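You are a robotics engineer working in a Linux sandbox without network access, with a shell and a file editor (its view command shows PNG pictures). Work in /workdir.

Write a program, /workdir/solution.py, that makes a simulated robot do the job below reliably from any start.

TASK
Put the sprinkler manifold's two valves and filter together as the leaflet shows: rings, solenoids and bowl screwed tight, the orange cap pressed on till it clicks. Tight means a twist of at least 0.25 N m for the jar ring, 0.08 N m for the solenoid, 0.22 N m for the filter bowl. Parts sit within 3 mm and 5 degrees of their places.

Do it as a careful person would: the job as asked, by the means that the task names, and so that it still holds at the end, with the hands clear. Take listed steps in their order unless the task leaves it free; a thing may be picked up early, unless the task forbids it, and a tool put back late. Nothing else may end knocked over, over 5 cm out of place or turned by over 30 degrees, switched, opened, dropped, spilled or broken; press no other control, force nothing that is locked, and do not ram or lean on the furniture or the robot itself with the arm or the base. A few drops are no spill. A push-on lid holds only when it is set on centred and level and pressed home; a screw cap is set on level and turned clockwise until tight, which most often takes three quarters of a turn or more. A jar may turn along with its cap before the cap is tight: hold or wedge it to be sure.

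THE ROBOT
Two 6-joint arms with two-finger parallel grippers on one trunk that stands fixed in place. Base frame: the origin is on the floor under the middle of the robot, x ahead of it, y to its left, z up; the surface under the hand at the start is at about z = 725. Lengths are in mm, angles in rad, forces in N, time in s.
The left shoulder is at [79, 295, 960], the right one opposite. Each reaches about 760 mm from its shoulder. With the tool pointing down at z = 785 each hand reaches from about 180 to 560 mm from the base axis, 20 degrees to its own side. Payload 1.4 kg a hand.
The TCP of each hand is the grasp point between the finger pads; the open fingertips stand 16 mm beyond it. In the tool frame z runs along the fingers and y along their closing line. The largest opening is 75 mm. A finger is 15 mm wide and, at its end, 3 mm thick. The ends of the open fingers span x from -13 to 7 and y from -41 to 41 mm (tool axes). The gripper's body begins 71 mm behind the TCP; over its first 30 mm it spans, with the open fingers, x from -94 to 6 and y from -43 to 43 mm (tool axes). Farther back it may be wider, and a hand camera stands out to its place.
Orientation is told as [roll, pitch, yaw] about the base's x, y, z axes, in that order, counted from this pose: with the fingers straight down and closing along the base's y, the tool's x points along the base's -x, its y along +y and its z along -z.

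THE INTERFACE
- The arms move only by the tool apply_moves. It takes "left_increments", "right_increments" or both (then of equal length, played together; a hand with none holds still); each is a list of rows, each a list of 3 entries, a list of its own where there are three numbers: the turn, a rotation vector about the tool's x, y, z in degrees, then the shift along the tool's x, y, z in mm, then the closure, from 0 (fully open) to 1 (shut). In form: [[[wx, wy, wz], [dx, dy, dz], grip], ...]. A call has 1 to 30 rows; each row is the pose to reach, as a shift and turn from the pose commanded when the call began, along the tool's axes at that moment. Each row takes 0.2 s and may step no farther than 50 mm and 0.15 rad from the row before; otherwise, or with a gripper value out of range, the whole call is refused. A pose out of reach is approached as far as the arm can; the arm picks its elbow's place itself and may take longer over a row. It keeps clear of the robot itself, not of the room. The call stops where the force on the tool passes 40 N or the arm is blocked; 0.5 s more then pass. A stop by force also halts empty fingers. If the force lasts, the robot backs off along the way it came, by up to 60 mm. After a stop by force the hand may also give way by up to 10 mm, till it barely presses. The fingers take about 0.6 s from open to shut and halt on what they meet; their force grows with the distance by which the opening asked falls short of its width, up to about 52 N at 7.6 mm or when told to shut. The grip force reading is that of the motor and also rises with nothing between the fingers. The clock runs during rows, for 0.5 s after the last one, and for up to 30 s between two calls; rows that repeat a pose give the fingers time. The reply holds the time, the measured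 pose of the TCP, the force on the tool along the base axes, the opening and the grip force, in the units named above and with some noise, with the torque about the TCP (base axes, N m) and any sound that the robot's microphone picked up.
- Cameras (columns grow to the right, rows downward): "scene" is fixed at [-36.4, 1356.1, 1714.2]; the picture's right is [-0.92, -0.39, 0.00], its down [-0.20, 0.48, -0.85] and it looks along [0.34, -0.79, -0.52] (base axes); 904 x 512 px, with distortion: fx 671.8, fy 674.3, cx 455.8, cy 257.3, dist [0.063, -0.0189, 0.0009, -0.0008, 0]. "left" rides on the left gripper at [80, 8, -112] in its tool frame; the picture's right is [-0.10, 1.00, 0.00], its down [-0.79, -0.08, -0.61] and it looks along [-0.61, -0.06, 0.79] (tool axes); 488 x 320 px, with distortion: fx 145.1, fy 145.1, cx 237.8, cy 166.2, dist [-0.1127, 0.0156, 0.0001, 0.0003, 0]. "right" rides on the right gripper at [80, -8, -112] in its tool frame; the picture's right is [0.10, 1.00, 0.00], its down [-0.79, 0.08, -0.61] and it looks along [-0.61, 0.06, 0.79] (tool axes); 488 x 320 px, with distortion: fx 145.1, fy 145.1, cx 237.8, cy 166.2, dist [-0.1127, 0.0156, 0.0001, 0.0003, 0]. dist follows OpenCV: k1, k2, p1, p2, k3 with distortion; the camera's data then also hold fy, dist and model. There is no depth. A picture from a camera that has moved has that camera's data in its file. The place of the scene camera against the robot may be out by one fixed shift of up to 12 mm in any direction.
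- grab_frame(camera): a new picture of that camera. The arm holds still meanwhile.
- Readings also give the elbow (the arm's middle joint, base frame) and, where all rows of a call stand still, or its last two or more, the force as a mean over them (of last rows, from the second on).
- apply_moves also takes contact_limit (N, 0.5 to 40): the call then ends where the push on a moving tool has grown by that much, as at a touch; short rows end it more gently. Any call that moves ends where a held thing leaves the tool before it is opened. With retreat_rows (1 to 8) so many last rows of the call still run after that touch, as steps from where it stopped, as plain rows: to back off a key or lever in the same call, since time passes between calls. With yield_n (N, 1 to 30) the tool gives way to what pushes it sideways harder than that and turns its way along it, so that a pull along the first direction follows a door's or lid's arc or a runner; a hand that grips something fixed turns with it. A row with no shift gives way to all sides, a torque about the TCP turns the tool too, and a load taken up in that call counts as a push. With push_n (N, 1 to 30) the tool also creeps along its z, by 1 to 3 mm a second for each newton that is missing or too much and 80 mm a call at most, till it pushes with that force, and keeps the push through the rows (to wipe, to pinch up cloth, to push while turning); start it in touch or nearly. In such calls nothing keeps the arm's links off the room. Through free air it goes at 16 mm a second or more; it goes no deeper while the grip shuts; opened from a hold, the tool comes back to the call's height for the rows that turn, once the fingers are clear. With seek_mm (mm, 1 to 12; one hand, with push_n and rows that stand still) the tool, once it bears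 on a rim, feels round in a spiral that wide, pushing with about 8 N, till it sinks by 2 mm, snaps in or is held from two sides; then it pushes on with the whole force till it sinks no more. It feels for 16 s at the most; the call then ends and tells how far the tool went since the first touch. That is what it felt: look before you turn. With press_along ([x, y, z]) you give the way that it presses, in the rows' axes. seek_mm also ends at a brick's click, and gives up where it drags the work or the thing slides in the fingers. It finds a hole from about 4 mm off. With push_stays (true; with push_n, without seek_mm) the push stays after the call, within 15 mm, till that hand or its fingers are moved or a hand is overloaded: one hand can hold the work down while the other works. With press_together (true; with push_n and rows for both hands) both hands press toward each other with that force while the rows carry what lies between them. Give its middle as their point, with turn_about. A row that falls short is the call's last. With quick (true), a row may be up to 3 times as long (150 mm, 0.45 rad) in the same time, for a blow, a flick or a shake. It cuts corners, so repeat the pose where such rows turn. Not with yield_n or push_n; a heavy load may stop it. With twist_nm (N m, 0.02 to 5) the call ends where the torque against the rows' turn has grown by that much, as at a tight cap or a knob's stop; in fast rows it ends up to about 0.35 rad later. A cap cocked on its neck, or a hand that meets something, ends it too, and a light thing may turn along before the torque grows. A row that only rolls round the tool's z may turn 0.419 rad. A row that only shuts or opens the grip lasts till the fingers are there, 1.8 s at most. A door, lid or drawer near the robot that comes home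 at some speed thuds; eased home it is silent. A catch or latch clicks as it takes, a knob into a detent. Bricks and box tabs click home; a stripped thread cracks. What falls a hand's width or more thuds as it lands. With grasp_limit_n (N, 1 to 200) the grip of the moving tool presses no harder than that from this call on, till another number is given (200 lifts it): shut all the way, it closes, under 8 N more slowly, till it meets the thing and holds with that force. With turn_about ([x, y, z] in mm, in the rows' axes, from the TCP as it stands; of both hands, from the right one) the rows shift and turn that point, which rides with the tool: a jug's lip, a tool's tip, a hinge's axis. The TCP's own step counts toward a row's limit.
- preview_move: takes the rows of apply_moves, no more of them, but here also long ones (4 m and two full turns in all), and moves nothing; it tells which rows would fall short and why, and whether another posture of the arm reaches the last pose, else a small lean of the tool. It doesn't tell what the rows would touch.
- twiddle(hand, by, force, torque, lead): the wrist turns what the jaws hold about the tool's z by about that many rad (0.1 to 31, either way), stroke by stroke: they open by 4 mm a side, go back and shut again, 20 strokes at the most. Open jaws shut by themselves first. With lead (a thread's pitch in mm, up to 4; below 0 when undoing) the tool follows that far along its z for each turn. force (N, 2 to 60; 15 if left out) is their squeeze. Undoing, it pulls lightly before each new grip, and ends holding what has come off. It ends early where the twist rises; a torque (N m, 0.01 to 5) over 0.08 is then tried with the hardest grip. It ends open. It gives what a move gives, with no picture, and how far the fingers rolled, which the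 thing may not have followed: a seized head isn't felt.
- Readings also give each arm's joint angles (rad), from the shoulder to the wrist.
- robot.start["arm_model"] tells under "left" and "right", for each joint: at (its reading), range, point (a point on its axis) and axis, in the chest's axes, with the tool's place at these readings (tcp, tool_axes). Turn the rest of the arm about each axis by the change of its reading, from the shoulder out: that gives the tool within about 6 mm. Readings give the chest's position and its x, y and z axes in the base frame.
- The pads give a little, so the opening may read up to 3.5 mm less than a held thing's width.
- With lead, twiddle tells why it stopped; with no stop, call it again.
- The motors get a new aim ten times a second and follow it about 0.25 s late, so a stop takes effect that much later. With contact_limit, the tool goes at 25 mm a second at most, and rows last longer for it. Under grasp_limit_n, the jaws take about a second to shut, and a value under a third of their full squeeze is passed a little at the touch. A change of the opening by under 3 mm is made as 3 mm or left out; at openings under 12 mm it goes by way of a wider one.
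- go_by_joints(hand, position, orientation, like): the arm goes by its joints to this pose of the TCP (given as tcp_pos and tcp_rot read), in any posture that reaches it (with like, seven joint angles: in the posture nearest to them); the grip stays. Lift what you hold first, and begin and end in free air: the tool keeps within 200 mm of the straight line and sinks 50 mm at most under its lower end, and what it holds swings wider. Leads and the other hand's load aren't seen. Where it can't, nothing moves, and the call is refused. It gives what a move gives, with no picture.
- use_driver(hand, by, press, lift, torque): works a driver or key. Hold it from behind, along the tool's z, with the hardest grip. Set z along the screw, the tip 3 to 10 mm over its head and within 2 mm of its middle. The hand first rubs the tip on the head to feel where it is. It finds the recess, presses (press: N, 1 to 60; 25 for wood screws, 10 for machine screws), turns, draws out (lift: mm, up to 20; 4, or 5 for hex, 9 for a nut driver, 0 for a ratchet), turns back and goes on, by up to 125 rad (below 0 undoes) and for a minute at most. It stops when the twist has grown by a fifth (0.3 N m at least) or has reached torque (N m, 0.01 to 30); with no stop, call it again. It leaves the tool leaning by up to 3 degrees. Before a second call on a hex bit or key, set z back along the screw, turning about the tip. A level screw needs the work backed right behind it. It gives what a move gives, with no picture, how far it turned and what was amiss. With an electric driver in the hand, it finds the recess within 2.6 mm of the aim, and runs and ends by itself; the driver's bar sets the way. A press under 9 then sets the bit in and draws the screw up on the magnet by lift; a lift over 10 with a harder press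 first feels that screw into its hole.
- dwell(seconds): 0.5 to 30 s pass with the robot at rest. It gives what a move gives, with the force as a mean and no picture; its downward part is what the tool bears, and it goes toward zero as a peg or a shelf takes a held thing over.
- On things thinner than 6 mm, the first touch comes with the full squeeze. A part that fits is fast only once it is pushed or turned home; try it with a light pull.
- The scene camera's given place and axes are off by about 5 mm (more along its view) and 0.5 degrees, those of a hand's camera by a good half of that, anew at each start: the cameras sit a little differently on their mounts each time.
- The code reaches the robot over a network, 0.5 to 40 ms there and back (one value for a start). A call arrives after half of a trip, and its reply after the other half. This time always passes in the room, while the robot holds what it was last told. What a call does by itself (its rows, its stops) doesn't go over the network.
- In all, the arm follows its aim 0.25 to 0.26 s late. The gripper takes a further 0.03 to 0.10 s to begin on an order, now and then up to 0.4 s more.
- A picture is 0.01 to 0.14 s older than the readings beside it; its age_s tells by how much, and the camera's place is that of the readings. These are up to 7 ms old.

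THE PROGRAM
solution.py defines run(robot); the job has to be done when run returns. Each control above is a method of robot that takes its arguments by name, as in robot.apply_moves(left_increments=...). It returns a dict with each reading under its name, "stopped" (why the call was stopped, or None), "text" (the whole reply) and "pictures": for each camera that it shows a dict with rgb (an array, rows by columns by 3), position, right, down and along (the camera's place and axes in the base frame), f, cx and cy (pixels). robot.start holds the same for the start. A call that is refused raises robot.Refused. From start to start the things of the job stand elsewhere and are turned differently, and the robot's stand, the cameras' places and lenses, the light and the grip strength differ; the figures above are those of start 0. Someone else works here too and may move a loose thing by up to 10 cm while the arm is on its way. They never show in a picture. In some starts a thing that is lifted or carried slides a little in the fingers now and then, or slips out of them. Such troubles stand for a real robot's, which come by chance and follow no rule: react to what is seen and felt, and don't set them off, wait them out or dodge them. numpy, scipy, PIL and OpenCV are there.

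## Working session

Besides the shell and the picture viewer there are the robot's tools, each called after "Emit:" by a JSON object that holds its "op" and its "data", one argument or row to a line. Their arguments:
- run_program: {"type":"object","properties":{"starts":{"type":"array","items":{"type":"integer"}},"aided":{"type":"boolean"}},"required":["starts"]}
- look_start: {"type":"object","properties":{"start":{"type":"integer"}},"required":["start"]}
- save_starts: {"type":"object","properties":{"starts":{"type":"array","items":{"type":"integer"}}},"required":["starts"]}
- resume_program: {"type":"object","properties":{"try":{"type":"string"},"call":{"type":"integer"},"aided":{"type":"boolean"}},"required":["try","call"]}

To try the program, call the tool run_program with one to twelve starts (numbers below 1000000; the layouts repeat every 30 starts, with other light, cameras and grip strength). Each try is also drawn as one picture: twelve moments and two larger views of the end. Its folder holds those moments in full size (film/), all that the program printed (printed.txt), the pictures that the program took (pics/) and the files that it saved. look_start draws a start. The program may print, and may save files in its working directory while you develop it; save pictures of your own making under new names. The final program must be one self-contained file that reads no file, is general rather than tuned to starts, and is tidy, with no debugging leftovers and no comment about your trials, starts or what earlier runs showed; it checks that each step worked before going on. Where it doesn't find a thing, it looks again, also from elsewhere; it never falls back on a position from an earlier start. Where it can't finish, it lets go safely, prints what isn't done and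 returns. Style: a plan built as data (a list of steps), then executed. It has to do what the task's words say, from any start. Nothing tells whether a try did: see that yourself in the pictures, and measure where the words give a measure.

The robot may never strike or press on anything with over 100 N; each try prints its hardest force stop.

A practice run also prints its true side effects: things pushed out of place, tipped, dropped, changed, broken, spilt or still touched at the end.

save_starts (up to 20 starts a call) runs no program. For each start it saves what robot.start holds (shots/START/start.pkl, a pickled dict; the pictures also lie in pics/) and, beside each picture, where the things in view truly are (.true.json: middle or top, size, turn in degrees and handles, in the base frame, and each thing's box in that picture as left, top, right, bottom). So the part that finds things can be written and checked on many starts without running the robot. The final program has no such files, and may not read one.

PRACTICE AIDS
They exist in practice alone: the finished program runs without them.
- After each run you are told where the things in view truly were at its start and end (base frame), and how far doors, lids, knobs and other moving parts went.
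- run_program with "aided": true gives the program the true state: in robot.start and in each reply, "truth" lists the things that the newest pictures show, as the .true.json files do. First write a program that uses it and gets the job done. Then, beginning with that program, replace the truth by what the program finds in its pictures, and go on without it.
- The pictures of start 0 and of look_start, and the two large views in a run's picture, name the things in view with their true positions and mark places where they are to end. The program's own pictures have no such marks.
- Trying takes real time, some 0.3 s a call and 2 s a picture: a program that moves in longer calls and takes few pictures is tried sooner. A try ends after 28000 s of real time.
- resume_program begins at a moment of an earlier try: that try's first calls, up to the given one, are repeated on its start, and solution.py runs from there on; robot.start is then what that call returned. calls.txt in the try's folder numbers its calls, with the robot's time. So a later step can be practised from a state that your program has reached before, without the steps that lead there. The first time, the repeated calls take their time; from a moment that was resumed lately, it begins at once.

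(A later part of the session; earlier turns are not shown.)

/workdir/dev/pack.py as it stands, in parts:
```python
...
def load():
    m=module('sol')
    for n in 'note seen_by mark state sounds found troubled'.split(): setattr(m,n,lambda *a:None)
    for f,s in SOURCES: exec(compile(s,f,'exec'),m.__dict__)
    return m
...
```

Emit:
{"op": "run_program", "data": {
  "starts": [180,181,182,184,185,188,190,194,200,202,203,208]
}}

```text
start 180: the program ran to its end; ended at 2097 s after 1377 calls; force stops 0; side effects: none; picture: runs/041_start180/film.png
truly, at the start (base frame, mm): diaphragm middle [408.0, 271.0, 738.0], turned -171.0 degrees; spring middle [407.0, 39.0, 734.0], turned 52.0 degrees; bonnet middle [580.0, 330.0, 760.0], turned -90.0 degrees; plunger middle [406.0, 100.0, 740.0], turned -96.0 degrees; diaphragm middle [473.0, 296.0, 750.0], turned -147.0 degrees; spring middle [432.0, 1.0, 734.0], turned 141.0 degrees; bonnet middle [580.0, 254.0, 760.0], turned -90.0 degrees; plunger middle [545.0, -107.0, 752.0], turned -151.0 degrees; gasket middle [582.0, -162.0, 747.0], turned -90.0 degrees; filter screen middle [552.0, -231.0, 772.0], turned 149.0 degrees; jar ring middle [701.0, 350.0, 746.0], turned 174.0 degrees; solenoid middle [413.0, 179.0, 738.0], turned -179.0 degrees; jar ring middle [678.0, 246.0, 746.0], turned -90.0 degrees; solenoid middle [390.0, -174.0, 738.0], turned -83.0 degrees; filter bowl middle [721.0, -232.0, 756.0], turned -18.0 degrees; flush cap middle [464.0, -208.0, 744.0], turned 41.0 degrees
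truly, at the end (base frame, mm): bonnet middle [629.0, -39.0, 808.0], turned -128.0 degrees; bonnet middle [631.0, 47.0, 810.0], turned -109.0 degrees; gasket middle [632.0, 134.0, 788.0], turned -160.0 degrees; filter screen middle [551.0, -232.0, 772.0], turned 149.0 degrees; jar ring middle [629.0, -38.0, 787.0], turned 131.0 degrees; solenoid middle [629.0, -40.0, 849.0], turned -176.0 degrees; jar ring middle [630.0, 48.0, 789.0], turned -120.0 degrees; solenoid middle [631.0, 46.0, 851.0], turned -115.0 degrees; filter bowl middle [722.0, -229.0, 756.0], turned 71.0 degrees; flush cap middle [463.0, -209.0, 744.0], turned 41.0 degrees; folded teal t-shirt middle [576.0, -427.0, 777.0], turned -90.0 degrees; folded teal t-shirt middle [581.0, -432.0, 756.0], turned -89.0 degrees; yellow towel middle [544.0, 542.0, 749.0], its own corners [[653.0, 533.0, 730.0], [606.0, 631.0, 730.0], [445.0, 590.0, 774.0], [502.0, 424.0, 747.0]], 23% lying open; folded teal t-shirt middle [583.0, -428.0, 735.0], turned -91.0 degrees; black tray middle [570.0, 550.0, 740.0], turned -90.0 degrees
gasket, filter: the gasket slipped out of the fingers
gasket, filter: the gasket slipped out of the fingers
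gasket, filter: the gasket slipped out of the fingers
gasket, filter: the fingers missed the gasket
Given up: the fingers missed the gasket. Not done: gasket (filter); filter screen (filter); filter bowl (filter); orange cap (filter)

start 181: the program ran to its end; ended at 2001 s after 1199 calls; force stops 0; side effects: none; picture: runs/041_start181/film.png
truly, at the start (base frame, mm): diaphragm middle [510.0, 177.0, 750.0], turned -90.0 degrees; spring middle [518.0, -202.0, 746.0], turned -132.0 degrees; bonnet middle [398.0, 66.0, 748.0], turned -178.0 degrees; plunger middle [427.0, -62.0, 740.0], turned -23.0 degrees; diaphragm middle [425.0, 180.0, 738.0], turned 83.0 degrees; spring middle [470.0, 17.0, 746.0], turned -84.0 degrees; bonnet middle [603.0, 103.0, 760.0], turned -19.0 degrees; plunger middle [415.0, -101.0, 740.0], turned 35.0 degrees; gasket middle [582.0, -312.0, 747.0], turned -90.0 degrees; filter screen middle [563.0, -370.0, 772.0], turned 2.0 degrees; jar ring middle [711.0, 214.0, 744.0], turned 170.0 degrees; solenoid middle [419.0, -152.0, 738.0], turned 147.0 degrees; jar ring middle [678.0, 96.0, 746.0], turned -90.0 degrees; solenoid middle [406.0, -347.0, 738.0], turned -166.0 degrees; filter bowl middle [688.0, -369.0, 759.0], turned -79.0 degrees; flush cap middle [471.0, -349.0, 744.0], turned -135.0 degrees
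truly, at the end (base frame, mm): bonnet middle [632.0, -187.0, 807.0], turned 134.0 degrees; bonnet middle [631.0, -101.0, 807.0], turned -26.0 degrees; gasket middle [630.0, -14.0, 775.0], turned -152.0 degrees; jar ring middle [632.0, -186.0, 786.0], turned 104.0 degrees; solenoid middle [631.0, -101.0, 848.0], turned 119.0 degrees; jar ring middle [631.0, -100.0, 786.0], turned -114.0 degrees; solenoid middle [632.0, -187.0, 848.0], turned -158.0 degrees; filter bowl middle [630.0, -14.0, 822.0], turned 124.0 degrees; flush cap middle [630.0, -14.0, 864.0], turned -103.0 degrees; yellow towel middle [545.0, 392.0, 749.0], its own corners [[653.0, 382.0, 730.0], [606.0, 481.0, 730.0], [445.0, 440.0, 774.0], [503.0, 274.0, 747.0]], 23% lying open; black tray middle [570.0, 400.0, 740.0], turned -90.0 degrees; folded teal t-shirt middle [576.0, -577.0, 777.0], turned -90.0 degrees; folded teal t-shirt middle [580.0, -582.0, 756.0], turned -89.0 degrees; folded teal t-shirt middle [583.0, -578.0, 735.0], turned -91.0 degrees
The valves and the filter are put together.

start 182: the program ran to its end; ended at 2061 s after 1241 calls; force stops 0; side effects: none; picture: runs/041_start182/film.png
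truly, at the start (base frame, mm): diaphragm middle [372.0, 44.0, 738.0], turned -166.0 degrees; spring middle [362.0, -118.0, 734.0], turned 92.0 degrees; bonnet middle [368.0, 177.0, 748.0], turned -8.0 degrees; plunger middle [421.0, -161.0, 752.0], turned -12.0 degrees; diaphragm middle [432.0, 121.0, 750.0], turned -100.0 degrees; spring middle [461.0, -180.0, 746.0], turned -103.0 degrees; bonnet middle [530.0, 104.0, 760.0], turned -90.0 degrees; plunger middle [385.0, -62.0, 740.0], turned -122.0 degrees; gasket middle [532.0, -312.0, 747.0], turned -90.0 degrees; filter screen middle [673.0, -405.0, 772.0], turned 24.0 degrees; jar ring middle [679.0, 179.0, 746.0], turned 146.0 degrees; solenoid middle [406.0, -118.0, 750.0], turned 59.0 degrees; jar ring middle [628.0, 96.0, 746.0], turned -90.0 degrees; solenoid middle [338.0, -292.0, 738.0], turned -154.0 degrees; filter bowl middle [628.0, -340.0, 782.0], turned -90.0 degrees; flush cap middle [387.0, -227.0, 732.0], turned -118.0 degrees
truly, at the end (base frame, mm): bonnet middle [580.0, -186.0, 807.0], turned -66.0 degrees; bonnet middle [580.0, -99.0, 807.0], turned -111.0 degrees; gasket middle [579.0, -14.0, 775.0], turned -92.0 degrees; jar ring middle [580.0, -186.0, 786.0], turned 93.0 degrees; solenoid middle [580.0, -99.0, 848.0], turned -120.0 degrees; jar ring middle [579.0, -100.0, 786.0], turned -123.0 degrees; solenoid middle [580.0, -186.0, 848.0], turned -140.0 degrees; filter bowl middle [579.0, -14.0, 822.0], turned -52.0 degrees; flush cap middle [579.0, -14.0, 864.0], turned -88.0 degrees; yellow towel middle [495.0, 392.0, 749.0], its own corners [[603.0, 382.0, 730.0], [556.0, 481.0, 730.0], [395.0, 440.0, 774.0], [453.0, 274.0, 747.0]], 23% lying open; folded teal t-shirt middle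 [526.0, -577.0, 777.0], turned -90.0 degrees; folded teal t-shirt middle [530.0, -582.0, 756.0], turned -89.0 degrees; black tray middle [520.0, 400.0, 740.0], turned -90.0 degrees; folded teal t-shirt middle [533.0, -578.0, 735.0], turned -91.0 degrees; manifold board middle [540.0, -100.0, 738.0], turned -90.0 degrees
diaphragm, right valve: the diaphragm slipped out of the fingers
plunger, middle valve: the plunger does not go in
The valves and the filter are put together.

start 184: the program ran to its end; ended at 1859 s after 1078 calls; force stops 0; side effects: none; picture: runs/041_start184/film.png
truly, at the start (base frame, mm): diaphragm middle [386.0, 131.0, 740.0], turned 83.0 degrees; spring middle [381.0, -140.0, 734.0], turned -122.0 degrees; bonnet middle [368.0, 200.0, 748.0], turned 1.0 degrees; plunger middle [492.0, -221.0, 752.0], turned 2.0 degrees; diaphragm middle [547.0, 199.0, 750.0], turned 124.0 degrees; spring middle [381.0, -16.0, 734.0], turned 101.0 degrees; bonnet middle [554.0, 123.0, 760.0], turned 125.0 degrees; plunger middle [367.0, -74.0, 740.0], turned -9.0 degrees; gasket middle [532.0, -312.0, 747.0], turned -90.0 degrees; filter screen middle [490.0, -381.0, 772.0], turned -171.0 degrees; jar ring middle [628.0, 182.0, 746.0], turned -90.0 degrees; solenoid middle [379.0, -162.0, 741.0], turned 114.0 degrees; jar ring middle [628.0, 96.0, 746.0], turned -90.0 degrees; solenoid middle [379.0, -242.0, 738.0], turned 167.0 degrees; filter bowl middle [647.0, -400.0, 759.0], turned -107.0 degrees; flush cap middle [347.0, -312.0, 732.0], turned 110.0 degrees
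truly, at the end (base frame, mm): bonnet middle [582.0, -187.0, 807.0], turned -47.0 degrees; bonnet middle [581.0, -100.0, 807.0], turned 114.0 degrees; gasket middle [580.0, -14.0, 775.0], turned -49.0 degrees; jar ring middle [581.0, -100.0, 786.0], turned -129.0 degrees; solenoid middle [581.0, -100.0, 848.0], turned -129.0 degrees; jar ring middle [582.0, -186.0, 786.0], turned -120.0 degrees; solenoid middle [582.0, -187.0, 848.0], turned -82.0 degrees; filter bowl middle [580.0, -14.0, 822.0], turned 161.0 degrees; flush cap middle [580.0, -14.0, 864.0], turned -169.0 degrees; yellow towel middle [495.0, 392.0, 749.0], its own corners [[603.0, 382.0, 730.0], [556.0, 481.0, 730.0], [395.0, 440.0, 774.0], [453.0, 274.0, 747.0]], 23% lying open; black tray middle [520.0, 400.0, 740.0], turned -90.0 degrees; folded teal t-shirt middle [526.0, -577.0, 777.0], turned -90.0 degrees; folded teal t-shirt middle [530.0, -582.0, 756.0], turned -89.0 degrees; folded teal t-shirt middle [533.0, -578.0, 735.0], turned -91.0 degrees; manifold board middle [541.0, -100.0, 738.0], turned -90.0 degrees
The valves and the filter are put together.

start 185: the program ran to its end; ended at 1987 s after 1200 calls; force stops 0; side effects: none; picture: runs/041_start185/film.png
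truly, at the start (base frame, mm): diaphragm middle [514.0, 292.0, 750.0], turned 52.0 degrees; spring middle [460.0, -25.0, 746.0], turned 39.0 degrees; bonnet middle [423.0, 336.0, 748.0], turned -38.0 degrees; plunger middle [417.0, 129.0, 740.0], turned 61.0 degrees; diaphragm middle [429.0, 240.0, 738.0], turned 123.0 degrees; spring middle [398.0, 61.0, 734.0], turned -60.0 degrees; bonnet middle [580.0, 254.0, 760.0], turned -90.0 degrees; plunger middle [440.0, 162.0, 740.0], turned -115.0 degrees; gasket middle [582.0, -162.0, 747.0], turned -90.0 degrees; filter screen middle [673.0, -259.0, 772.0], turned 170.0 degrees; jar ring middle [684.0, 369.0, 746.0], turned 83.0 degrees; solenoid middle [400.0, 12.0, 738.0], turned -104.0 degrees; jar ring middle [678.0, 246.0, 746.0], turned -90.0 degrees; solenoid middle [463.0, -97.0, 750.0], turned 10.0 degrees; filter bowl middle [700.0, -173.0, 759.0], turned 161.0 degrees; flush cap middle [472.0, -140.0, 744.0], turned 12.0 degrees
truly, at the end (base frame, mm): bonnet middle [633.0, -37.0, 807.0], turned -75.0 degrees; bonnet middle [632.0, 49.0, 807.0], turned -108.0 degrees; gasket middle [631.0, 135.0, 775.0], turned -23.0 degrees; jar ring middle [633.0, -37.0, 786.0], turned 14.0 degrees; solenoid middle [632.0, 49.0, 848.0], turned -118.0 degrees; jar ring middle [632.0, 49.0, 786.0], turned -120.0 degrees; solenoid middle [633.0, -37.0, 848.0], turned -150.0 degrees; filter bowl middle [630.0, 135.0, 822.0], turned 68.0 degrees; flush cap middle [630.0, 135.0, 864.0], turned 45.0 degrees; folded teal t-shirt middle [576.0, -427.0, 777.0], turned -90.0 degrees; folded teal t-shirt middle [580.0, -432.0, 756.0], turned -89.0 degrees; yellow towel middle [545.0, 542.0, 749.0], its own corners [[653.0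, 532.0, 730.0], [606.0, 631.0, 730.0], [445.0, 590.0, 774.0], [503.0, 424.0, 747.0]], 23% lying open; folded teal t-shirt middle [583.0, -428.0, 735.0], turned -91.0 degrees; black tray middle [570.0, 550.0, 740.0], turned -90.0 degrees
The valves and the filter are put together.

start 188: the program ran to its end; ended at 2025 s after 1244 calls; force stops 0; side effects: none; picture: runs/041_start188/film.png
truly, at the start (base frame, mm): diaphragm middle [416.0, 299.0, 738.0], turned 155.0 degrees; spring middle [455.0, -43.0, 746.0], turned -108.0 degrees; bonnet middle [421.0, 194.0, 748.0], turned -147.0 degrees; plunger middle [423.0, 124.0, 729.0], turned 67.0 degrees; diaphragm middle [521.0, 291.0, 750.0], turned 167.0 degrees; spring middle [392.0, 93.0, 734.0], turned 77.0 degrees; bonnet middle [580.0, 254.0, 760.0], turned -90.0 degrees; plunger middle [467.0, 6.0, 752.0], turned -14.0 degrees; gasket middle [582.0, -162.0, 747.0], turned -90.0 degrees; filter screen middle [745.0, -228.0, 760.0], turned -129.0 degrees; jar ring middle [531.0, 366.0, 746.0], turned 7.0 degrees; solenoid middle [537.0, -83.0, 750.0], turned -15.0 degrees; jar ring middle [678.0, 246.0, 746.0], turned -90.0 degrees; solenoid middle [458.0, -233.0, 750.0], turned -90.0 degrees; filter bowl middle [618.0, -256.0, 756.0], turned -164.0 degrees; flush cap middle [507.0, -152.0, 744.0], turned 127.0 degrees
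truly, at the end (base frame, mm): bonnet middle [632.0, -37.0, 807.0], turned 173.0 degrees; bonnet middle [632.0, 49.0, 807.0], turned -109.0 degrees; gasket middle [630.0, 135.0, 775.0], turned -75.0 degrees; jar ring middle [632.0, -37.0, 786.0], turned -46.0 degrees; solenoid middle [632.0, 49.0, 848.0], turned 162.0 degrees; jar ring middle [631.0, 49.0, 786.0], turned -123.0 degrees; solenoid middle [632.0, -37.0, 848.0], turned 116.0 degrees; filter bowl middle [630.0, 135.0, 822.0], turned 175.0 degrees; flush cap middle [630.0, 135.0, 864.0], turned 157.0 degrees; folded teal t-shirt middle [576.0, -427.0, 777.0], turned -90.0 degrees; folded teal t-shirt middle [580.0, -432.0, 756.0], turned -89.0 degrees; yellow towel middle [545.0, 542.0, 749.0], its own corners [[653.0, 532.0, 730.0], [606.0, 631.0, 730.0], [445.0, 590.0, 774.0], [503.0, 424.0, 747.0]], 23% lying open; folded teal t-shirt middle [583.0, -428.0, 735.0], turned -91.0 degrees; black tray middle [570.0, 550.0, 740.0], turned -90.0 degrees
The valves and the filter are put together.

start 190: the program ran to its end; ended at 1902 s after 1115 calls; force stops 0; side effects: none; picture: runs/041_start190/film.png
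truly, at the start (base frame, mm): diaphragm middle [424.0, 273.0, 750.0], turned 176.0 degrees; spring middle [369.0, 129.0, 734.0], turned -114.0 degrees; bonnet middle [377.0, 198.0, 748.0], turned 81.0 degrees; plunger middle [408.0, -24.0, 752.0], turned -172.0 degrees; diaphragm middle [466.0, 213.0, 750.0], turned -98.0 degrees; spring middle [385.0, 81.0, 734.0], turned 38.0 degrees; bonnet middle [556.0, 205.0, 760.0], turned 81.0 degrees; plunger middle [508.0, -153.0, 752.0], turned 103.0 degrees; gasket middle [532.0, -212.0, 747.0], turned -90.0 degrees; filter screen middle [668.0, -304.0, 772.0], turned -65.0 degrees; jar ring middle [628.0, 282.0, 746.0], turned -90.0 degrees; solenoid middle [369.0, -26.0, 738.0], turned 123.0 degrees; jar ring middle [628.0, 196.0, 746.0], turned -90.0 degrees; solenoid middle [359.0, -257.0, 738.0], turned 160.0 degrees; filter bowl middle [582.0, -289.0, 759.0], turned 159.0 degrees; flush cap middle [369.0, -314.0, 732.0], turned 10.0 degrees
truly, at the end (base frame, mm): bonnet middle [581.0, -87.0, 807.0], turned 65.0 degrees; bonnet middle [580.0, -1.0, 807.0], turned 72.0 degrees; gasket middle [579.0, 86.0, 775.0], turned -119.0 degrees; jar ring middle [580.0, 0.0, 786.0], turned -124.0 degrees; solenoid middle [580.0, -1.0, 848.0], turned -155.0 degrees; jar ring middle [581.0, -86.0, 786.0], turned -92.0 degrees; solenoid middle [581.0, -87.0, 848.0], turned -126.0 degrees; filter bowl middle [579.0, 86.0, 822.0], turned 24.0 degrees; flush cap middle [579.0, 86.0, 864.0], turned -40.0 degrees; folded teal t-shirt middle [526.0, -477.0, 777.0], turned -90.0 degrees; yellow towel middle [495.0, 492.0, 749.0], its own corners [[603.0, 482.0, 730.0], [556.0, 581.0, 730.0], [395.0, 540.0, 774.0], [453.0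, 374.0, 747.0]], 23% lying open; folded teal t-shirt middle [530.0, -482.0, 756.0], turned -89.0 degrees; folded teal t-shirt middle [533.0, -478.0, 735.0], turned -91.0 degrees; black tray middle [520.0, 500.0, 740.0], turned -90.0 degrees
The valves and the filter are put together.

start 194: the program ran to its end; ended at 2665 s after 1393 calls; force stops 0; side effects: none; picture: runs/041_start194/film.png
truly, at the start (base frame, mm): diaphragm middle [490.0, 230.0, 750.0], turned -90.0 degrees; spring middle [434.0, -100.0, 734.0], turned -24.0 degrees; bonnet middle [418.0, 249.0, 748.0], turned -8.0 degrees; plunger middle [400.0, -19.0, 740.0], turned -56.0 degrees; diaphragm middle [436.0, 124.0, 740.0], turned 76.0 degrees; spring middle [537.0, -137.0, 746.0], turned 100.0 degrees; bonnet middle [580.0, 154.0, 760.0], turned -90.0 degrees; plunger middle [481.0, -108.0, 752.0], turned 90.0 degrees; gasket middle [582.0, -262.0, 747.0], turned -90.0 degrees; filter screen middle [548.0, -322.0, 772.0], turned 141.0 degrees; jar ring middle [622.0, 240.0, 746.0], turned 62.0 degrees; solenoid middle [412.0, 31.0, 738.0], turned -123.0 degrees; jar ring middle [678.0, 146.0, 746.0], turned -90.0 degrees; solenoid middle [429.0, -339.0, 738.0], turned 173.0 degrees; filter bowl middle [672.0, -324.0, 759.0], turned 107.0 degrees; flush cap middle [414.0, -212.0, 732.0], turned -10.0 degrees
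truly, at the end (base frame, mm): diaphragm middle [630.0, -49.0, 786.0], turned -122.0 degrees; bonnet middle [630.0, -135.0, 807.0], turned -44.0 degrees; plunger middle [400.0, -19.0, 740.0], turned -56.0 degrees; spring middle [542.0, 44.0, 744.0], turned 141.0 degrees; bonnet middle [747.0, 57.0, 744.0], turned -75.0 degrees; plunger middle [481.0, -108.0, 752.0], turned 90.0 degrees; gasket middle [582.0, -262.0, 747.0], turned -90.0 degrees; filter screen middle [343.0, -113.0, 760.0], turned -156.0 degrees; jar ring middle [630.0, -50.0, 786.0], turned 11.0 degrees; solenoid middle [412.0, 31.0, 738.0], turned -123.0 degrees; jar ring middle [743.0, -50.0, 763.0], turned 162.0 degrees; solenoid middle [429.0, -339.0, 738.0], turned 173.0 degrees; filter bowl middle [344.0, 143.0, 747.0], turned -172.0 degrees; flush cap middle [414.0, -212.0, 732.0], turned -10.0 degrees; yellow towel middle [545.0, 442.0, 749.0], its own corners [[653.0, 432.0, 730.0], [606.0, 531.0, 730.0], [445.0, 490.0, 774.0], [503.0, 324.0, 747.0]], 23% lying open; folded teal t-shirt middle [576.0, -527.0, 777.0], turned -90.0 degrees
diaphragm, middle valve: the hand is held back
jar ring, right valve: no way to take the jar ring
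jar ring, right valve: no way to take the jar ring
jar ring, right valve: the fingers missed the jar ring
jar ring, right valve: the jar ring has moved
jar ring, right valve: the jar ring has moved
jar ring, right valve: the jar ring has moved
jar ring, right valve: no way to take the jar ring
jar ring, right valve: the jar ring has moved
jar ring, right valve: no way to take the jar ring
jar ring, right valve: no way to take the jar ring
jar ring, right valve: no way to take the jar ring
jar ring, right valve: no way to take the jar ring
jar ring, right valve: the jar ring has moved
jar ring, right valve: the fingers missed the jar ring
jar ring, right valve: no way to take the jar ring
jar ring, right valve: the jar ring has moved
jar ring, right valve: the fingers missed the jar ring
jar ring, right valve: the jar ring has moved
Given up: the jar ring has moved. Not done: jar ring (right valve); plunger (middle valve); plunger (right valve); solenoid (middle valve); solenoid (right valve); gasket (filter); filter screen (filter); filter bowl (filter); orange cap (filter)

start 200: the program ran to its end; ended at 2496 s after 1432 calls; force stops 0; side effects: none; picture: runs/041_start200/film.png
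truly, at the start (base frame, mm): diaphragm middle [461.0, 256.0, 750.0], turned -3.0 degrees; spring middle [375.0, 130.0, 732.0], turned 91.0 degrees; bonnet middle [436.0, 336.0, 760.0], turned 93.0 degrees; plunger middle [387.0, 148.0, 740.0], turned 8.0 degrees; diaphragm middle [373.0, 288.0, 738.0], turned -84.0 degrees; spring middle [344.0, 83.0, 734.0], turned 43.0 degrees; bonnet middle [530.0, 254.0, 760.0], turned -90.0 degrees; plunger middle [415.0, 174.0, 752.0], turned 166.0 degrees; gasket middle [532.0, -162.0, 747.0], turned -90.0 degrees; filter screen middle [477.0, -259.0, 772.0], turned 29.0 degrees; jar ring middle [645.0, 363.0, 746.0], turned -173.0 degrees; solenoid middle [346.0, 27.0, 738.0], turned 172.0 degrees; jar ring middle [628.0, 246.0, 746.0], turned -90.0 degrees; solenoid middle [335.0, -167.0, 738.0], turned -99.0 degrees; filter bowl middle [623.0, -217.0, 759.0], turned 9.0 degrees; flush cap middle [366.0, -239.0, 732.0], turned 127.0 degrees
truly, at the end (base frame, mm): bonnet middle [579.0, -36.0, 807.0], turned 47.0 degrees; bonnet middle [578.0, 50.0, 807.0], turned -111.0 degrees; gasket middle [577.0, 136.0, 775.0], turned -58.0 degrees; jar ring middle [578.0, -36.0, 786.0], turned 129.0 degrees; solenoid middle [578.0, 50.0, 848.0], turned -176.0 degrees; jar ring middle [577.0, 50.0, 786.0], turned -106.0 degrees; solenoid middle [579.0, -36.0, 848.0], turned -118.0 degrees; filter bowl middle [577.0, 136.0, 822.0], turned 157.0 degrees; flush cap middle [577.0, 136.0, 864.0], turned 168.0 degrees; folded teal t-shirt middle [526.0, -427.0, 777.0], turned -90.0 degrees; folded teal t-shirt middle [531.0, -432.0, 756.0], turned -89.0 degrees; yellow towel middle [494.0, 542.0, 749.0], its own corners [[603.0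, 533.0, 730.0], [556.0, 631.0, 730.0], [395.0, 590.0, 774.0], [452.0, 424.0, 747.0]], 23% lying open; folded teal t-shirt middle [533.0, -428.0, 735.0], turned -91.0 degrees; black tray middle [520.0, 550.0, 740.0], turned -90.0 degrees
diaphragm, right valve: the diaphragm has moved
spring, right valve: no way to take the spring
spring, right valve: no way to take the spring
spring, right valve: no way to take the spring
plunger, middle valve: the plunger does not go in
gasket, filter: the fingers missed the gasket
gasket, filter: the gasket slipped out of the fingers
The valves and the filter are put together.

start 202: the program ran to its end; ended at 1932 s after 1147 calls; force stops 0; side effects: none; picture: runs/041_start202/film.png
truly, at the start (base frame, mm): diaphragm middle [351.0, 217.0, 738.0], turned -47.0 degrees; spring middle [349.0, 15.0, 734.0], turned 34.0 degrees; bonnet middle [341.0, 297.0, 748.0], turned 115.0 degrees; plunger middle [391.0, 14.0, 740.0], turned 140.0 degrees; diaphragm middle [505.0, 332.0, 750.0], turned 45.0 degrees; spring middle [520.0, -97.0, 746.0], turned 30.0 degrees; bonnet middle [530.0, 254.0, 760.0], turned -90.0 degrees; plunger middle [389.0, -34.0, 740.0], turned -40.0 degrees; gasket middle [532.0, -162.0, 747.0], turned -90.0 degrees; filter screen middle [597.0, -272.0, 772.0], turned -45.0 degrees; jar ring middle [623.0, 372.0, 746.0], turned 176.0 degrees; solenoid middle [349.0, -22.0, 738.0], turned -16.0 degrees; jar ring middle [649.0, 267.0, 746.0], turned 148.0 degrees; solenoid middle [436.0, -235.0, 750.0], turned 144.0 degrees; filter bowl middle [656.0, -201.0, 759.0], turned 28.0 degrees; flush cap middle [424.0, -99.0, 744.0], turned -30.0 degrees
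truly, at the end (base frame, mm): bonnet middle [580.0, 50.0, 807.0], turned 70.0 degrees; bonnet middle [581.0, -36.0, 807.0], turned -117.0 degrees; gasket middle [579.0, 136.0, 775.0], turned -77.0 degrees; jar ring middle [580.0, 50.0, 786.0], turned 93.0 degrees; solenoid middle [580.0, 50.0, 848.0], turned 147.0 degrees; jar ring middle [580.0, -36.0, 786.0], turned 139.0 degrees; solenoid middle [581.0, -36.0, 848.0], turned 104.0 degrees; filter bowl middle [579.0, 136.0, 822.0], turned 148.0 degrees; flush cap middle [579.0, 136.0, 864.0], turned -12.0 degrees; folded teal t-shirt middle [526.0, -427.0, 777.0], turned -90.0 degrees; folded teal t-shirt middle [531.0, -432.0, 756.0], turned -89.0 degrees; yellow towel middle [494.0, 542.0, 749.0], its own corners [[603.0, 533.0, 730.0], [556.0, 631.0, 730.0], [395.0, 590.0, 774.0], [452.0, 424.0, 747.0]], 23% lying open; folded teal t-shirt middle [533.0, -428.0, 735.0], turned -91.0 degrees; black tray middle [520.0, 550.0, 740.0], turned -90.0 degrees
The valves and the filter are put together.

start 203: the program ran to its end; ended at 2101 s after 1256 calls; force stops 0; side effects: none; picture: runs/041_start203/film.png
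truly, at the start (base frame, mm): diaphragm middle [377.0, 197.0, 738.0], turned -35.0 degrees; spring middle [412.0, -58.0, 746.0], turned -140.0 degrees; bonnet middle [461.0, 188.0, 760.0], turned 90.0 degrees; plunger middle [482.0, -192.0, 752.0], turned -143.0 degrees; diaphragm middle [361.0, 115.0, 738.0], turned -100.0 degrees; spring middle [370.0, -60.0, 734.0], turned -122.0 degrees; bonnet middle [530.0, 104.0, 760.0], turned -90.0 degrees; plunger middle [372.0, 14.0, 740.0], turned 115.0 degrees; gasket middle [532.0, -312.0, 747.0], turned -90.0 degrees; filter screen middle [560.0, -401.0, 772.0], turned -89.0 degrees; jar ring middle [615.0, 187.0, 746.0], turned 38.0 degrees; solenoid middle [414.0, -115.0, 750.0], turned 42.0 degrees; jar ring middle [628.0, 96.0, 746.0], turned -90.0 degrees; solenoid middle [371.0, -367.0, 738.0], turned 89.0 degrees; filter bowl middle [623.0, -378.0, 759.0], turned 49.0 degrees; flush cap middle [386.0, -309.0, 737.0], turned -88.0 degrees
truly, at the end (base frame, mm): bonnet middle [585.0, -186.0, 807.0], turned 59.0 degrees; bonnet middle [585.0, -100.0, 807.0], turned -106.0 degrees; gasket middle [585.0, -14.0, 775.0], turned -104.0 degrees; jar ring middle [585.0, -100.0, 786.0], turned 10.0 degrees; solenoid middle [585.0, -100.0, 848.0], turned -127.0 degrees; jar ring middle [586.0, -186.0, 786.0], turned -136.0 degrees; solenoid middle [585.0, -186.0, 848.0], turned 116.0 degrees; filter bowl middle [585.0, -14.0, 822.0], turned 138.0 degrees; flush cap middle [585.0, -14.0, 864.0], turned 8.0 degrees; yellow towel middle [495.0, 392.0, 749.0], its own corners [[603.0, 382.0, 730.0], [556.0, 481.0, 730.0], [395.0, 440.0, 774.0], [453.0, 274.0, 747.0]], 23% lying open; black tray middle [520.0, 400.0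, 740.0], turned -90.0 degrees; folded teal t-shirt middle [526.0, -577.0, 777.0], turned -90.0 degrees; folded teal t-shirt middle [530.0, -582.0, 756.0], turned -89.0 degrees; folded teal t-shirt middle [533.0, -578.0, 735.0], turned -91.0 degrees; manifold board middle [545.0, -99.0, 738.0], turned -91.0 degrees
orange cap, filter: a move is out of reach
The valves and the filter are put together.

start 208: the program ran to its end; ended at 1958 s after 1150 calls; force stops 0; side effects: none; picture: runs/041_start208/film.png
truly, at the start (base frame, mm): diaphragm middle [440.0, 230.0, 750.0], turned -90.0 degrees; spring middle [392.0, -114.0, 732.0], turned -175.0 degrees; bonnet middle [373.0, 250.0, 748.0], turned 73.0 degrees; plunger middle [404.0, -49.0, 752.0], turned 16.0 degrees; diaphragm middle [412.0, 167.0, 750.0], turned 175.0 degrees; spring middle [468.0, -221.0, 746.0], turned -27.0 degrees; bonnet middle [530.0, 154.0, 760.0], turned -90.0 degrees; plunger middle [345.0, 18.0, 740.0], turned 164.0 degrees; gasket middle [532.0, -262.0, 747.0], turned -90.0 degrees; filter screen middle [578.0, -358.0, 772.0], turned -43.0 degrees; jar ring middle [627.0, 258.0, 746.0], turned 95.0 degrees; solenoid middle [519.0, -204.0, 750.0], turned -4.0 degrees; jar ring middle [628.0, 146.0, 746.0], turned -90.0 degrees; solenoid middle [446.0, -271.0, 750.0], turned 30.0 degrees; filter bowl middle [664.0, -343.0, 756.0], turned 79.0 degrees; flush cap middle [378.0, -162.0, 732.0], turned 131.0 degrees
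truly, at the end (base frame, mm): bonnet middle [582.0, -136.0, 807.0], turned 33.0 degrees; bonnet middle [581.0, -50.0, 807.0], turned -103.0 degrees; gasket middle [579.0, 37.0, 775.0], turned -72.0 degrees; jar ring middle [582.0, -136.0, 786.0], turned 6.0 degrees; solenoid middle [581.0, -50.0, 848.0], turned -148.0 degrees; jar ring middle [580.0, -50.0, 786.0], turned -150.0 degrees; solenoid middle [582.0, -136.0, 848.0], turned -158.0 degrees; filter bowl middle [579.0, 36.0, 822.0], turned 45.0 degrees; flush cap middle [579.0, 36.0, 864.0], turned 130.0 degrees; yellow towel middle [494.0, 442.0, 749.0], its own corners [[603.0, 433.0, 730.0], [556.0, 531.0, 730.0], [395.0, 490.0, 774.0], [452.0, 324.0, 747.0]], 23% lying open; folded teal t-shirt middle [526.0, -527.0, 777.0], turned -90.0 degrees; black tray middle [520.0, 450.0, 740.0], turned -90.0 degrees; folded teal t-shirt middle [531.0, -532.0, 756.0], turned -89.0 degrees; folded teal t-shirt middle [534.0, -528.0, 735.0], turned -91.0 degrees
diaphragm, middle valve: no way to take the diaphragm
The valves and the filter are put together.
```

```bash
cd /workdir; cmp solution.py tmp/clean_v13.py && echo v13; cat dev/byc.py; cat dev/hid.py; cat dev/hid2.py; head -5 runs/041_start180/calls.txt; ls runs/041_start180/pics | wc -l
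```

```text
v13
from hid import *
s,lo,hi=map(int,sys.argv[1:4]);c=np.array(list(map(float,sys.argv[4:7]))) if len(sys.argv)>6 else None;half=float(sys.argv[7]) if len(sys.argv)>7 else 0
D=f'/workdir/runs/{os.environ.get("RUN","039")}_start{s}';G=[int(l.split()[0]) for l in open(D+'/calls.txt') if 'grab_frame' in l]
F=[f for n,f in sorted((int(os.path.basename(f).split('_')[0]),f) for f in glob.glob(D+'/pics/*.png')) if n]
px=int(os.environ.get('PX',200));cols=int(os.environ.get('COLS',6))
ims=[tag(crop(f,c,half,px) if c is not None else cv2.resize(cv2.imread(f)[::-1,::-1],(px*3//2,px)),f"{g}{os.path.basename(f).split('_')[1][0]}") for g,f in zip(G,F) if lo<=g<=hi]
while len(ims)%cols: ims.append(ims[0]*0)
cv2.imwrite('/workdir/tmp/'+os.environ.get('OUT','a')+'.jpg',np.vstack([np.hstack(ims[k:k+cols]) for k in range(0,len(ims),cols)]))
"""watcher pictures of each port just before a hidden part is covered"""
import sys,glob,json,os,cv2,numpy as np
END={162:(581,0),163:(631,-50),165:(580,-50),167:(581,-100),168:(632,-50),171:(580,-50),175:(581,50),177:(580,0),153:(580,-50),157:(578,49),166:(582,-100),176:(583,-151)}
def crop(f,c,half,px):
    j=json.load(open(f[:-3]+'json'));im=cv2.imread(f);o=np.array(j['position']);R=np.array([j['right'],j['down'],j['along']])
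    z=(c-o)/np.linalg.norm(c-o);x=np.cross(z,[1e-3,0,1]);x/=np.linalg.norm(x);y=np.cross(z,x);g=(np.arange(px)-px/2+.5)*half*2/px
    P=(c+g[None,:,None]*x+g[:,None,None]*y-o)@R.T;u=P[...,:2]/np.maximum(P[...,2:],1);r2=(u**2).sum(-1,keepdims=True);d=j['dist']
    u=u*(1+d[0]*r2+d[1]*r2**2)*j['f']+[j['cx'],j['cy']];return cv2.remap(im,u.astype(np.float32),None,cv2.INTER_CUBIC)
def pairs(s):
    D=f'/workdir/runs/039_start{s}';G=[int(l.split()[0]) for l in open(D+'/calls.txt') if 'grab_frame' in l]
    F=sorted((int(os.path.basename(f).split('_')[0]),f) for f in glob.glob(D+'/pics/*.png'));F=[f for n,f in F if n]
    assert len(F)==len(G),(len(F),len(G))
    T={int(l.split()[0]):float(l.split()[1]) for l in open(D+'/calls.txt')}
    groups=[]
    for i in range(1,len(G)):
        if G[i]==G[i-1]+1:
            p=np.array(json.load(open(F[i][:-3]+'json'))['position'])
            if groups and np.linalg.norm(groups[-1][0]-p)<3 and G[i]-groups[-1][1][-1][0]<45: groups[-1][1].append((G[i],F[i]))
            else: groups.append((p,[(G[i],F[i])]))
    return [g for _,g in groups]
def tag(im,l):
    im=np.ascontiguousarray((255*(im/255.)**.65).astype(np.uint8));cv2.putText(im,l,(3,13),0,.42,(255,255,255),3);cv2.putText(im,l,(3,13),0,.42,(0,0,200),1);return im
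if __name__=='__main__':
    for s in END: print(s,len(pairs(s)),[(g[0][0],len(g)) for g in pairs(s)])
from hid import *
rows=[]
for s,(x,y) in END.items():
    P=pairs(s);sol={165:(11,12),166:(10,12)}.get(s,(10,11))
    items=[('spring',P[4][0],0,800,48),('spring',P[5][0],-86,800,48),('plunger',P[sol[0]][0],0,835,48),('plunger',P[sol[1]][0],-86,835,48),('screen',P[-2][0],86,812,72)]
    rows.append([tag(crop(f,np.array([x,y+dy,z]),h,190),f'{s} {name} {n}') for name,(n,f),dy,z,h in items])
for k,name in ((0,'a'),(6,'b')): cv2.imwrite(f'/workdir/tmp/{name}.jpg',np.vstack([np.hstack(r) for r in rows[k:k+6]]))
1 0.9 s go_by_joints
2 2.5 s apply_moves
3 3.2 s go_by_joints
4 5.0 s apply_moves
5 5.0 s grab_frame
694
```

View /workdir/runs/041_start180/film.png

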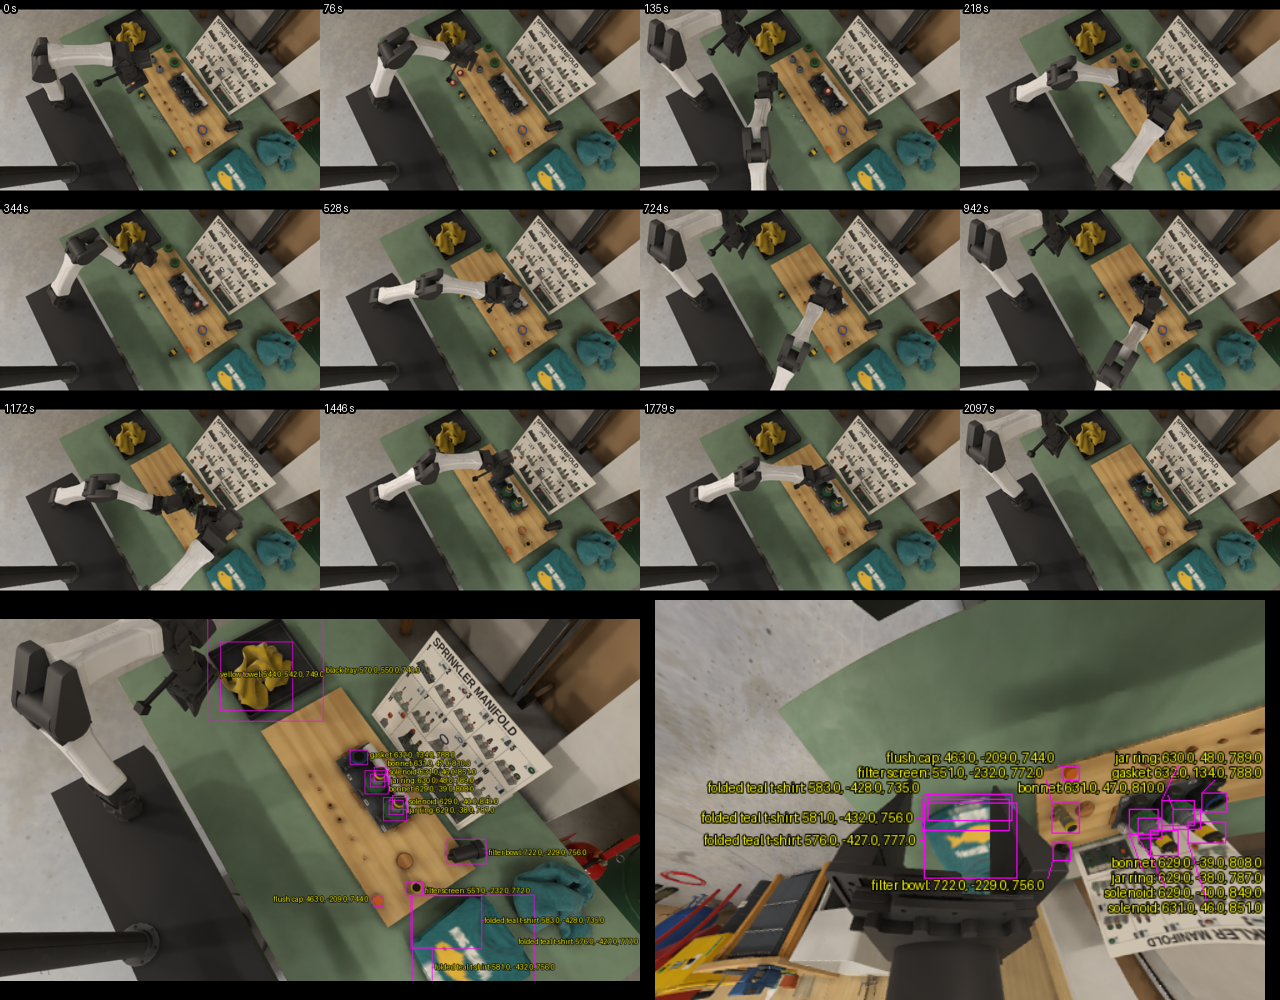

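View /workdir/runs/041_start194/film.png

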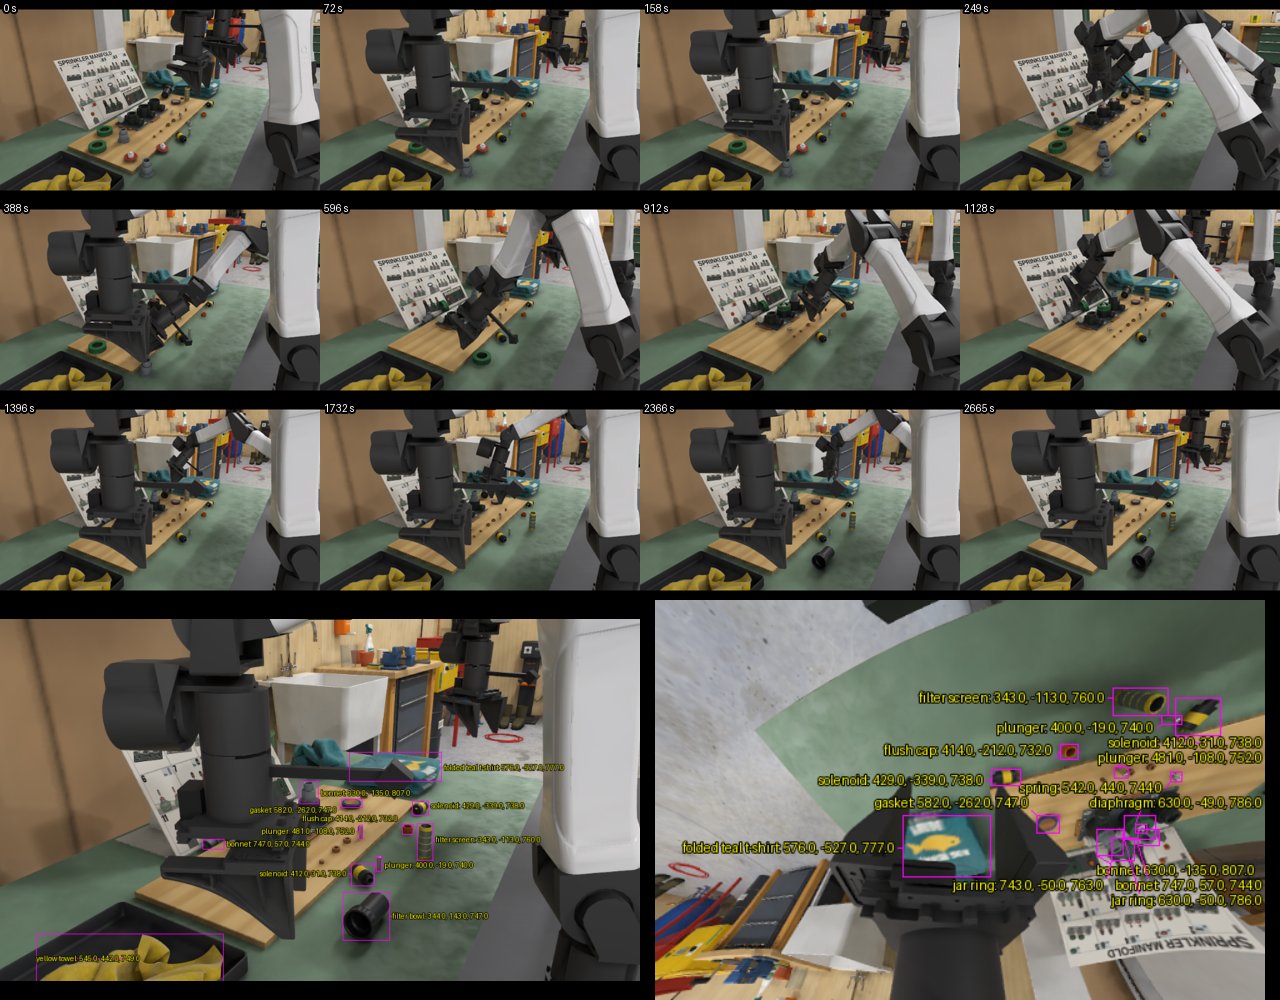

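```bash
cd /workdir/dev; cat > t112.py <<'EOF'
import sys,glob,os,json,numpy as np
s=sys.argv[1];D=f'/workdir/runs/041_start{s}'
L=[l.split() for l in open(D+'/calls.txt')];G=[(int(l[0]),l[1]) for l in L if 'grab_frame' in l]
F=[f for n,f in sorted((int(os.path.basename(f).split('_')[0]),f) for f in glob.glob(D+'/pics/*.png')) if n]
lo,hi=int(sys.argv[2]),int(sys.argv[3])
out=[]
for (g,t),f in zip(G,F):
    if lo<=g<=hi:
        j=json.load(open(f[:-3]+'json'));out.append(f"{g}{os.path.basename(f).split('_')[1][0]} t{float(t):.0f} {np.round(j['position']).astype(int).tolist()}")
print('; '.join(out))
EOF
python t112.py 194 230 620; RUN=041 PX=150 COLS=10 python byc.py 194 230 620 630 -90 800 130
```

```text
230r t392 [375, 99, 768]; 234r t401 [506, -98, 849]; 235l t401 [510, 195, 1003]; 239r t406 [507, -97, 827]; 240l t406 [510, 195, 1003]; 250r t420 [496, -103, 850]; 251l t420 [511, 195, 1003]; 254l t428 [340, 217, 838]; 256l t431 [355, 304, 837]; 260r t442 [342, 126, 808]; 263r t446 [346, 139, 772]; 267r t457 [505, -182, 859]; 268l t457 [536, 119, 895]; 272r t462 [508, -185, 841]; 273l t462 [536, 119, 895]; 283r t476 [496, -190, 862]; 284l t476 [537, 119, 895]; 287l t483 [578, 176, 800]; 289l t484 [590, 203, 799]; 292l t489 [544, 188, 798]; 296l t494 [554, 184, 777]; 299l t499 [292, 254, 782]; 305l t505 [361, 244, 817]; 307l t508 [328, 163, 818]; 311r t518 [326, 56, 787]; 315r t523 [331, 67, 761]; 319r t533 [504, -98, 862]; 320l t533 [506, 196, 1020]; 323r t536 [500, -99, 823]; 324l t536 [506, 196, 1020]; 336r t555 [480, -26, 868]; 338r t557 [508, -50, 900]; 340r t560 [556, -119, 900]; 343l t568 [557, 294, 831]; 345l t571 [547, 207, 836]; 348l t575 [482, 256, 798]; 353l t582 [492, 256, 776]; 356l t587 [293, 254, 783]; 362l t593 [360, 245, 817]; 364l t596 [329, 163, 819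]; 368r t605 [309, 75, 788]; 371r t609 [314, 82, 762]; 375r t619 [504, -98, 862]; 376l t619 [507, 196, 1020]; 380r t624 [502, -96, 821]; 381l t624 [507, 196, 1020]; 392r t641 [480, -27, 866]; 395r t646 [551, -154, 858]; 397r t648 [556, -150, 823]; 403r t656 [556, -146, 822]; 409r t663 [557, -147, 823]; 415r t671 [555, -146, 822]; 421r t678 [554, -146, 822]; 427r t686 [556, -147, 822]; 433r t693 [554, -147, 821]; 439r t700 [554, -146, 822]; 445r t708 [554, -146, 820]; 451r t715 [554, -147, 820]; 457r t723 [553, -147, 820]; 463r t730 [553, -146, 820]; 469r t738 [554, -145, 818]; 475r t745 [554, -146, 818]; 481r t752 [554, -146, 817]; 487r t760 [553, -145, 817]; 493r t767 [552, -146, 818]; 499r t774 [554, -147, 817]; 505r t782 [553, -146, 817]; 511r t790 [553, -146, 816]; 517r t798 [554, -147, 815]; 523r t807 [553, -146, 815]; 528r t812 [551, -146, 813]; 533r t817 [554, -147, 814]; 536r t821 [568, -129, 843]; 538r t824 [528, -58, 843]; 540r t825 [553, -109, 873]; 542r t827 [527, -63, 842]; 544r t831 [550, -133, 895]; 546r t832 [527, -76, 897]; 548r t864 [554, -123, 891]; 550r t865 [555, -127, 890]; 552r t897 [548, -203, 906]; 554r t899 [476, -29, 913]; 557l t908 [416, 50, 846]; 559l t912 [351, -34, 846]; 561l t915 [444, 85, 916]; 563l t917 [387, 66, 922]; 565l t920 [468, 85, 894]; 567l t922 [312, 104, 924]; 569l t924 [417, 284, 925]; 572l t926 [549, 339, 891]; 574l t929 [507, 147, 891]; 577r t935 [450, -191, 905]; 579r t938 [401, -196, 926]; 581r t941 [448, -152, 895]; 583r t943 [278, -172, 923]; 585r t945 [380, -335, 924]; 587r t947 [487, -340, 894]; 589r t948 [511, -240, 871]; 591r t963 [528, -328, 857]; 593r t967 [526, -426, 861]; 596r t993 [540, -251, 821]; 604l t1012 [450, 104, 920]; 606l t1014 [426, 74, 925]; 608l t1018 [489, 43, 865]; 610l t1020 [353, 81, 922]; 612l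 t1023 [438, 319, 921]; 614l t1025 [551, 308, 892]; 616l t1028 [485, 160, 898]; 619r t1034 [380, -104, 921]
```

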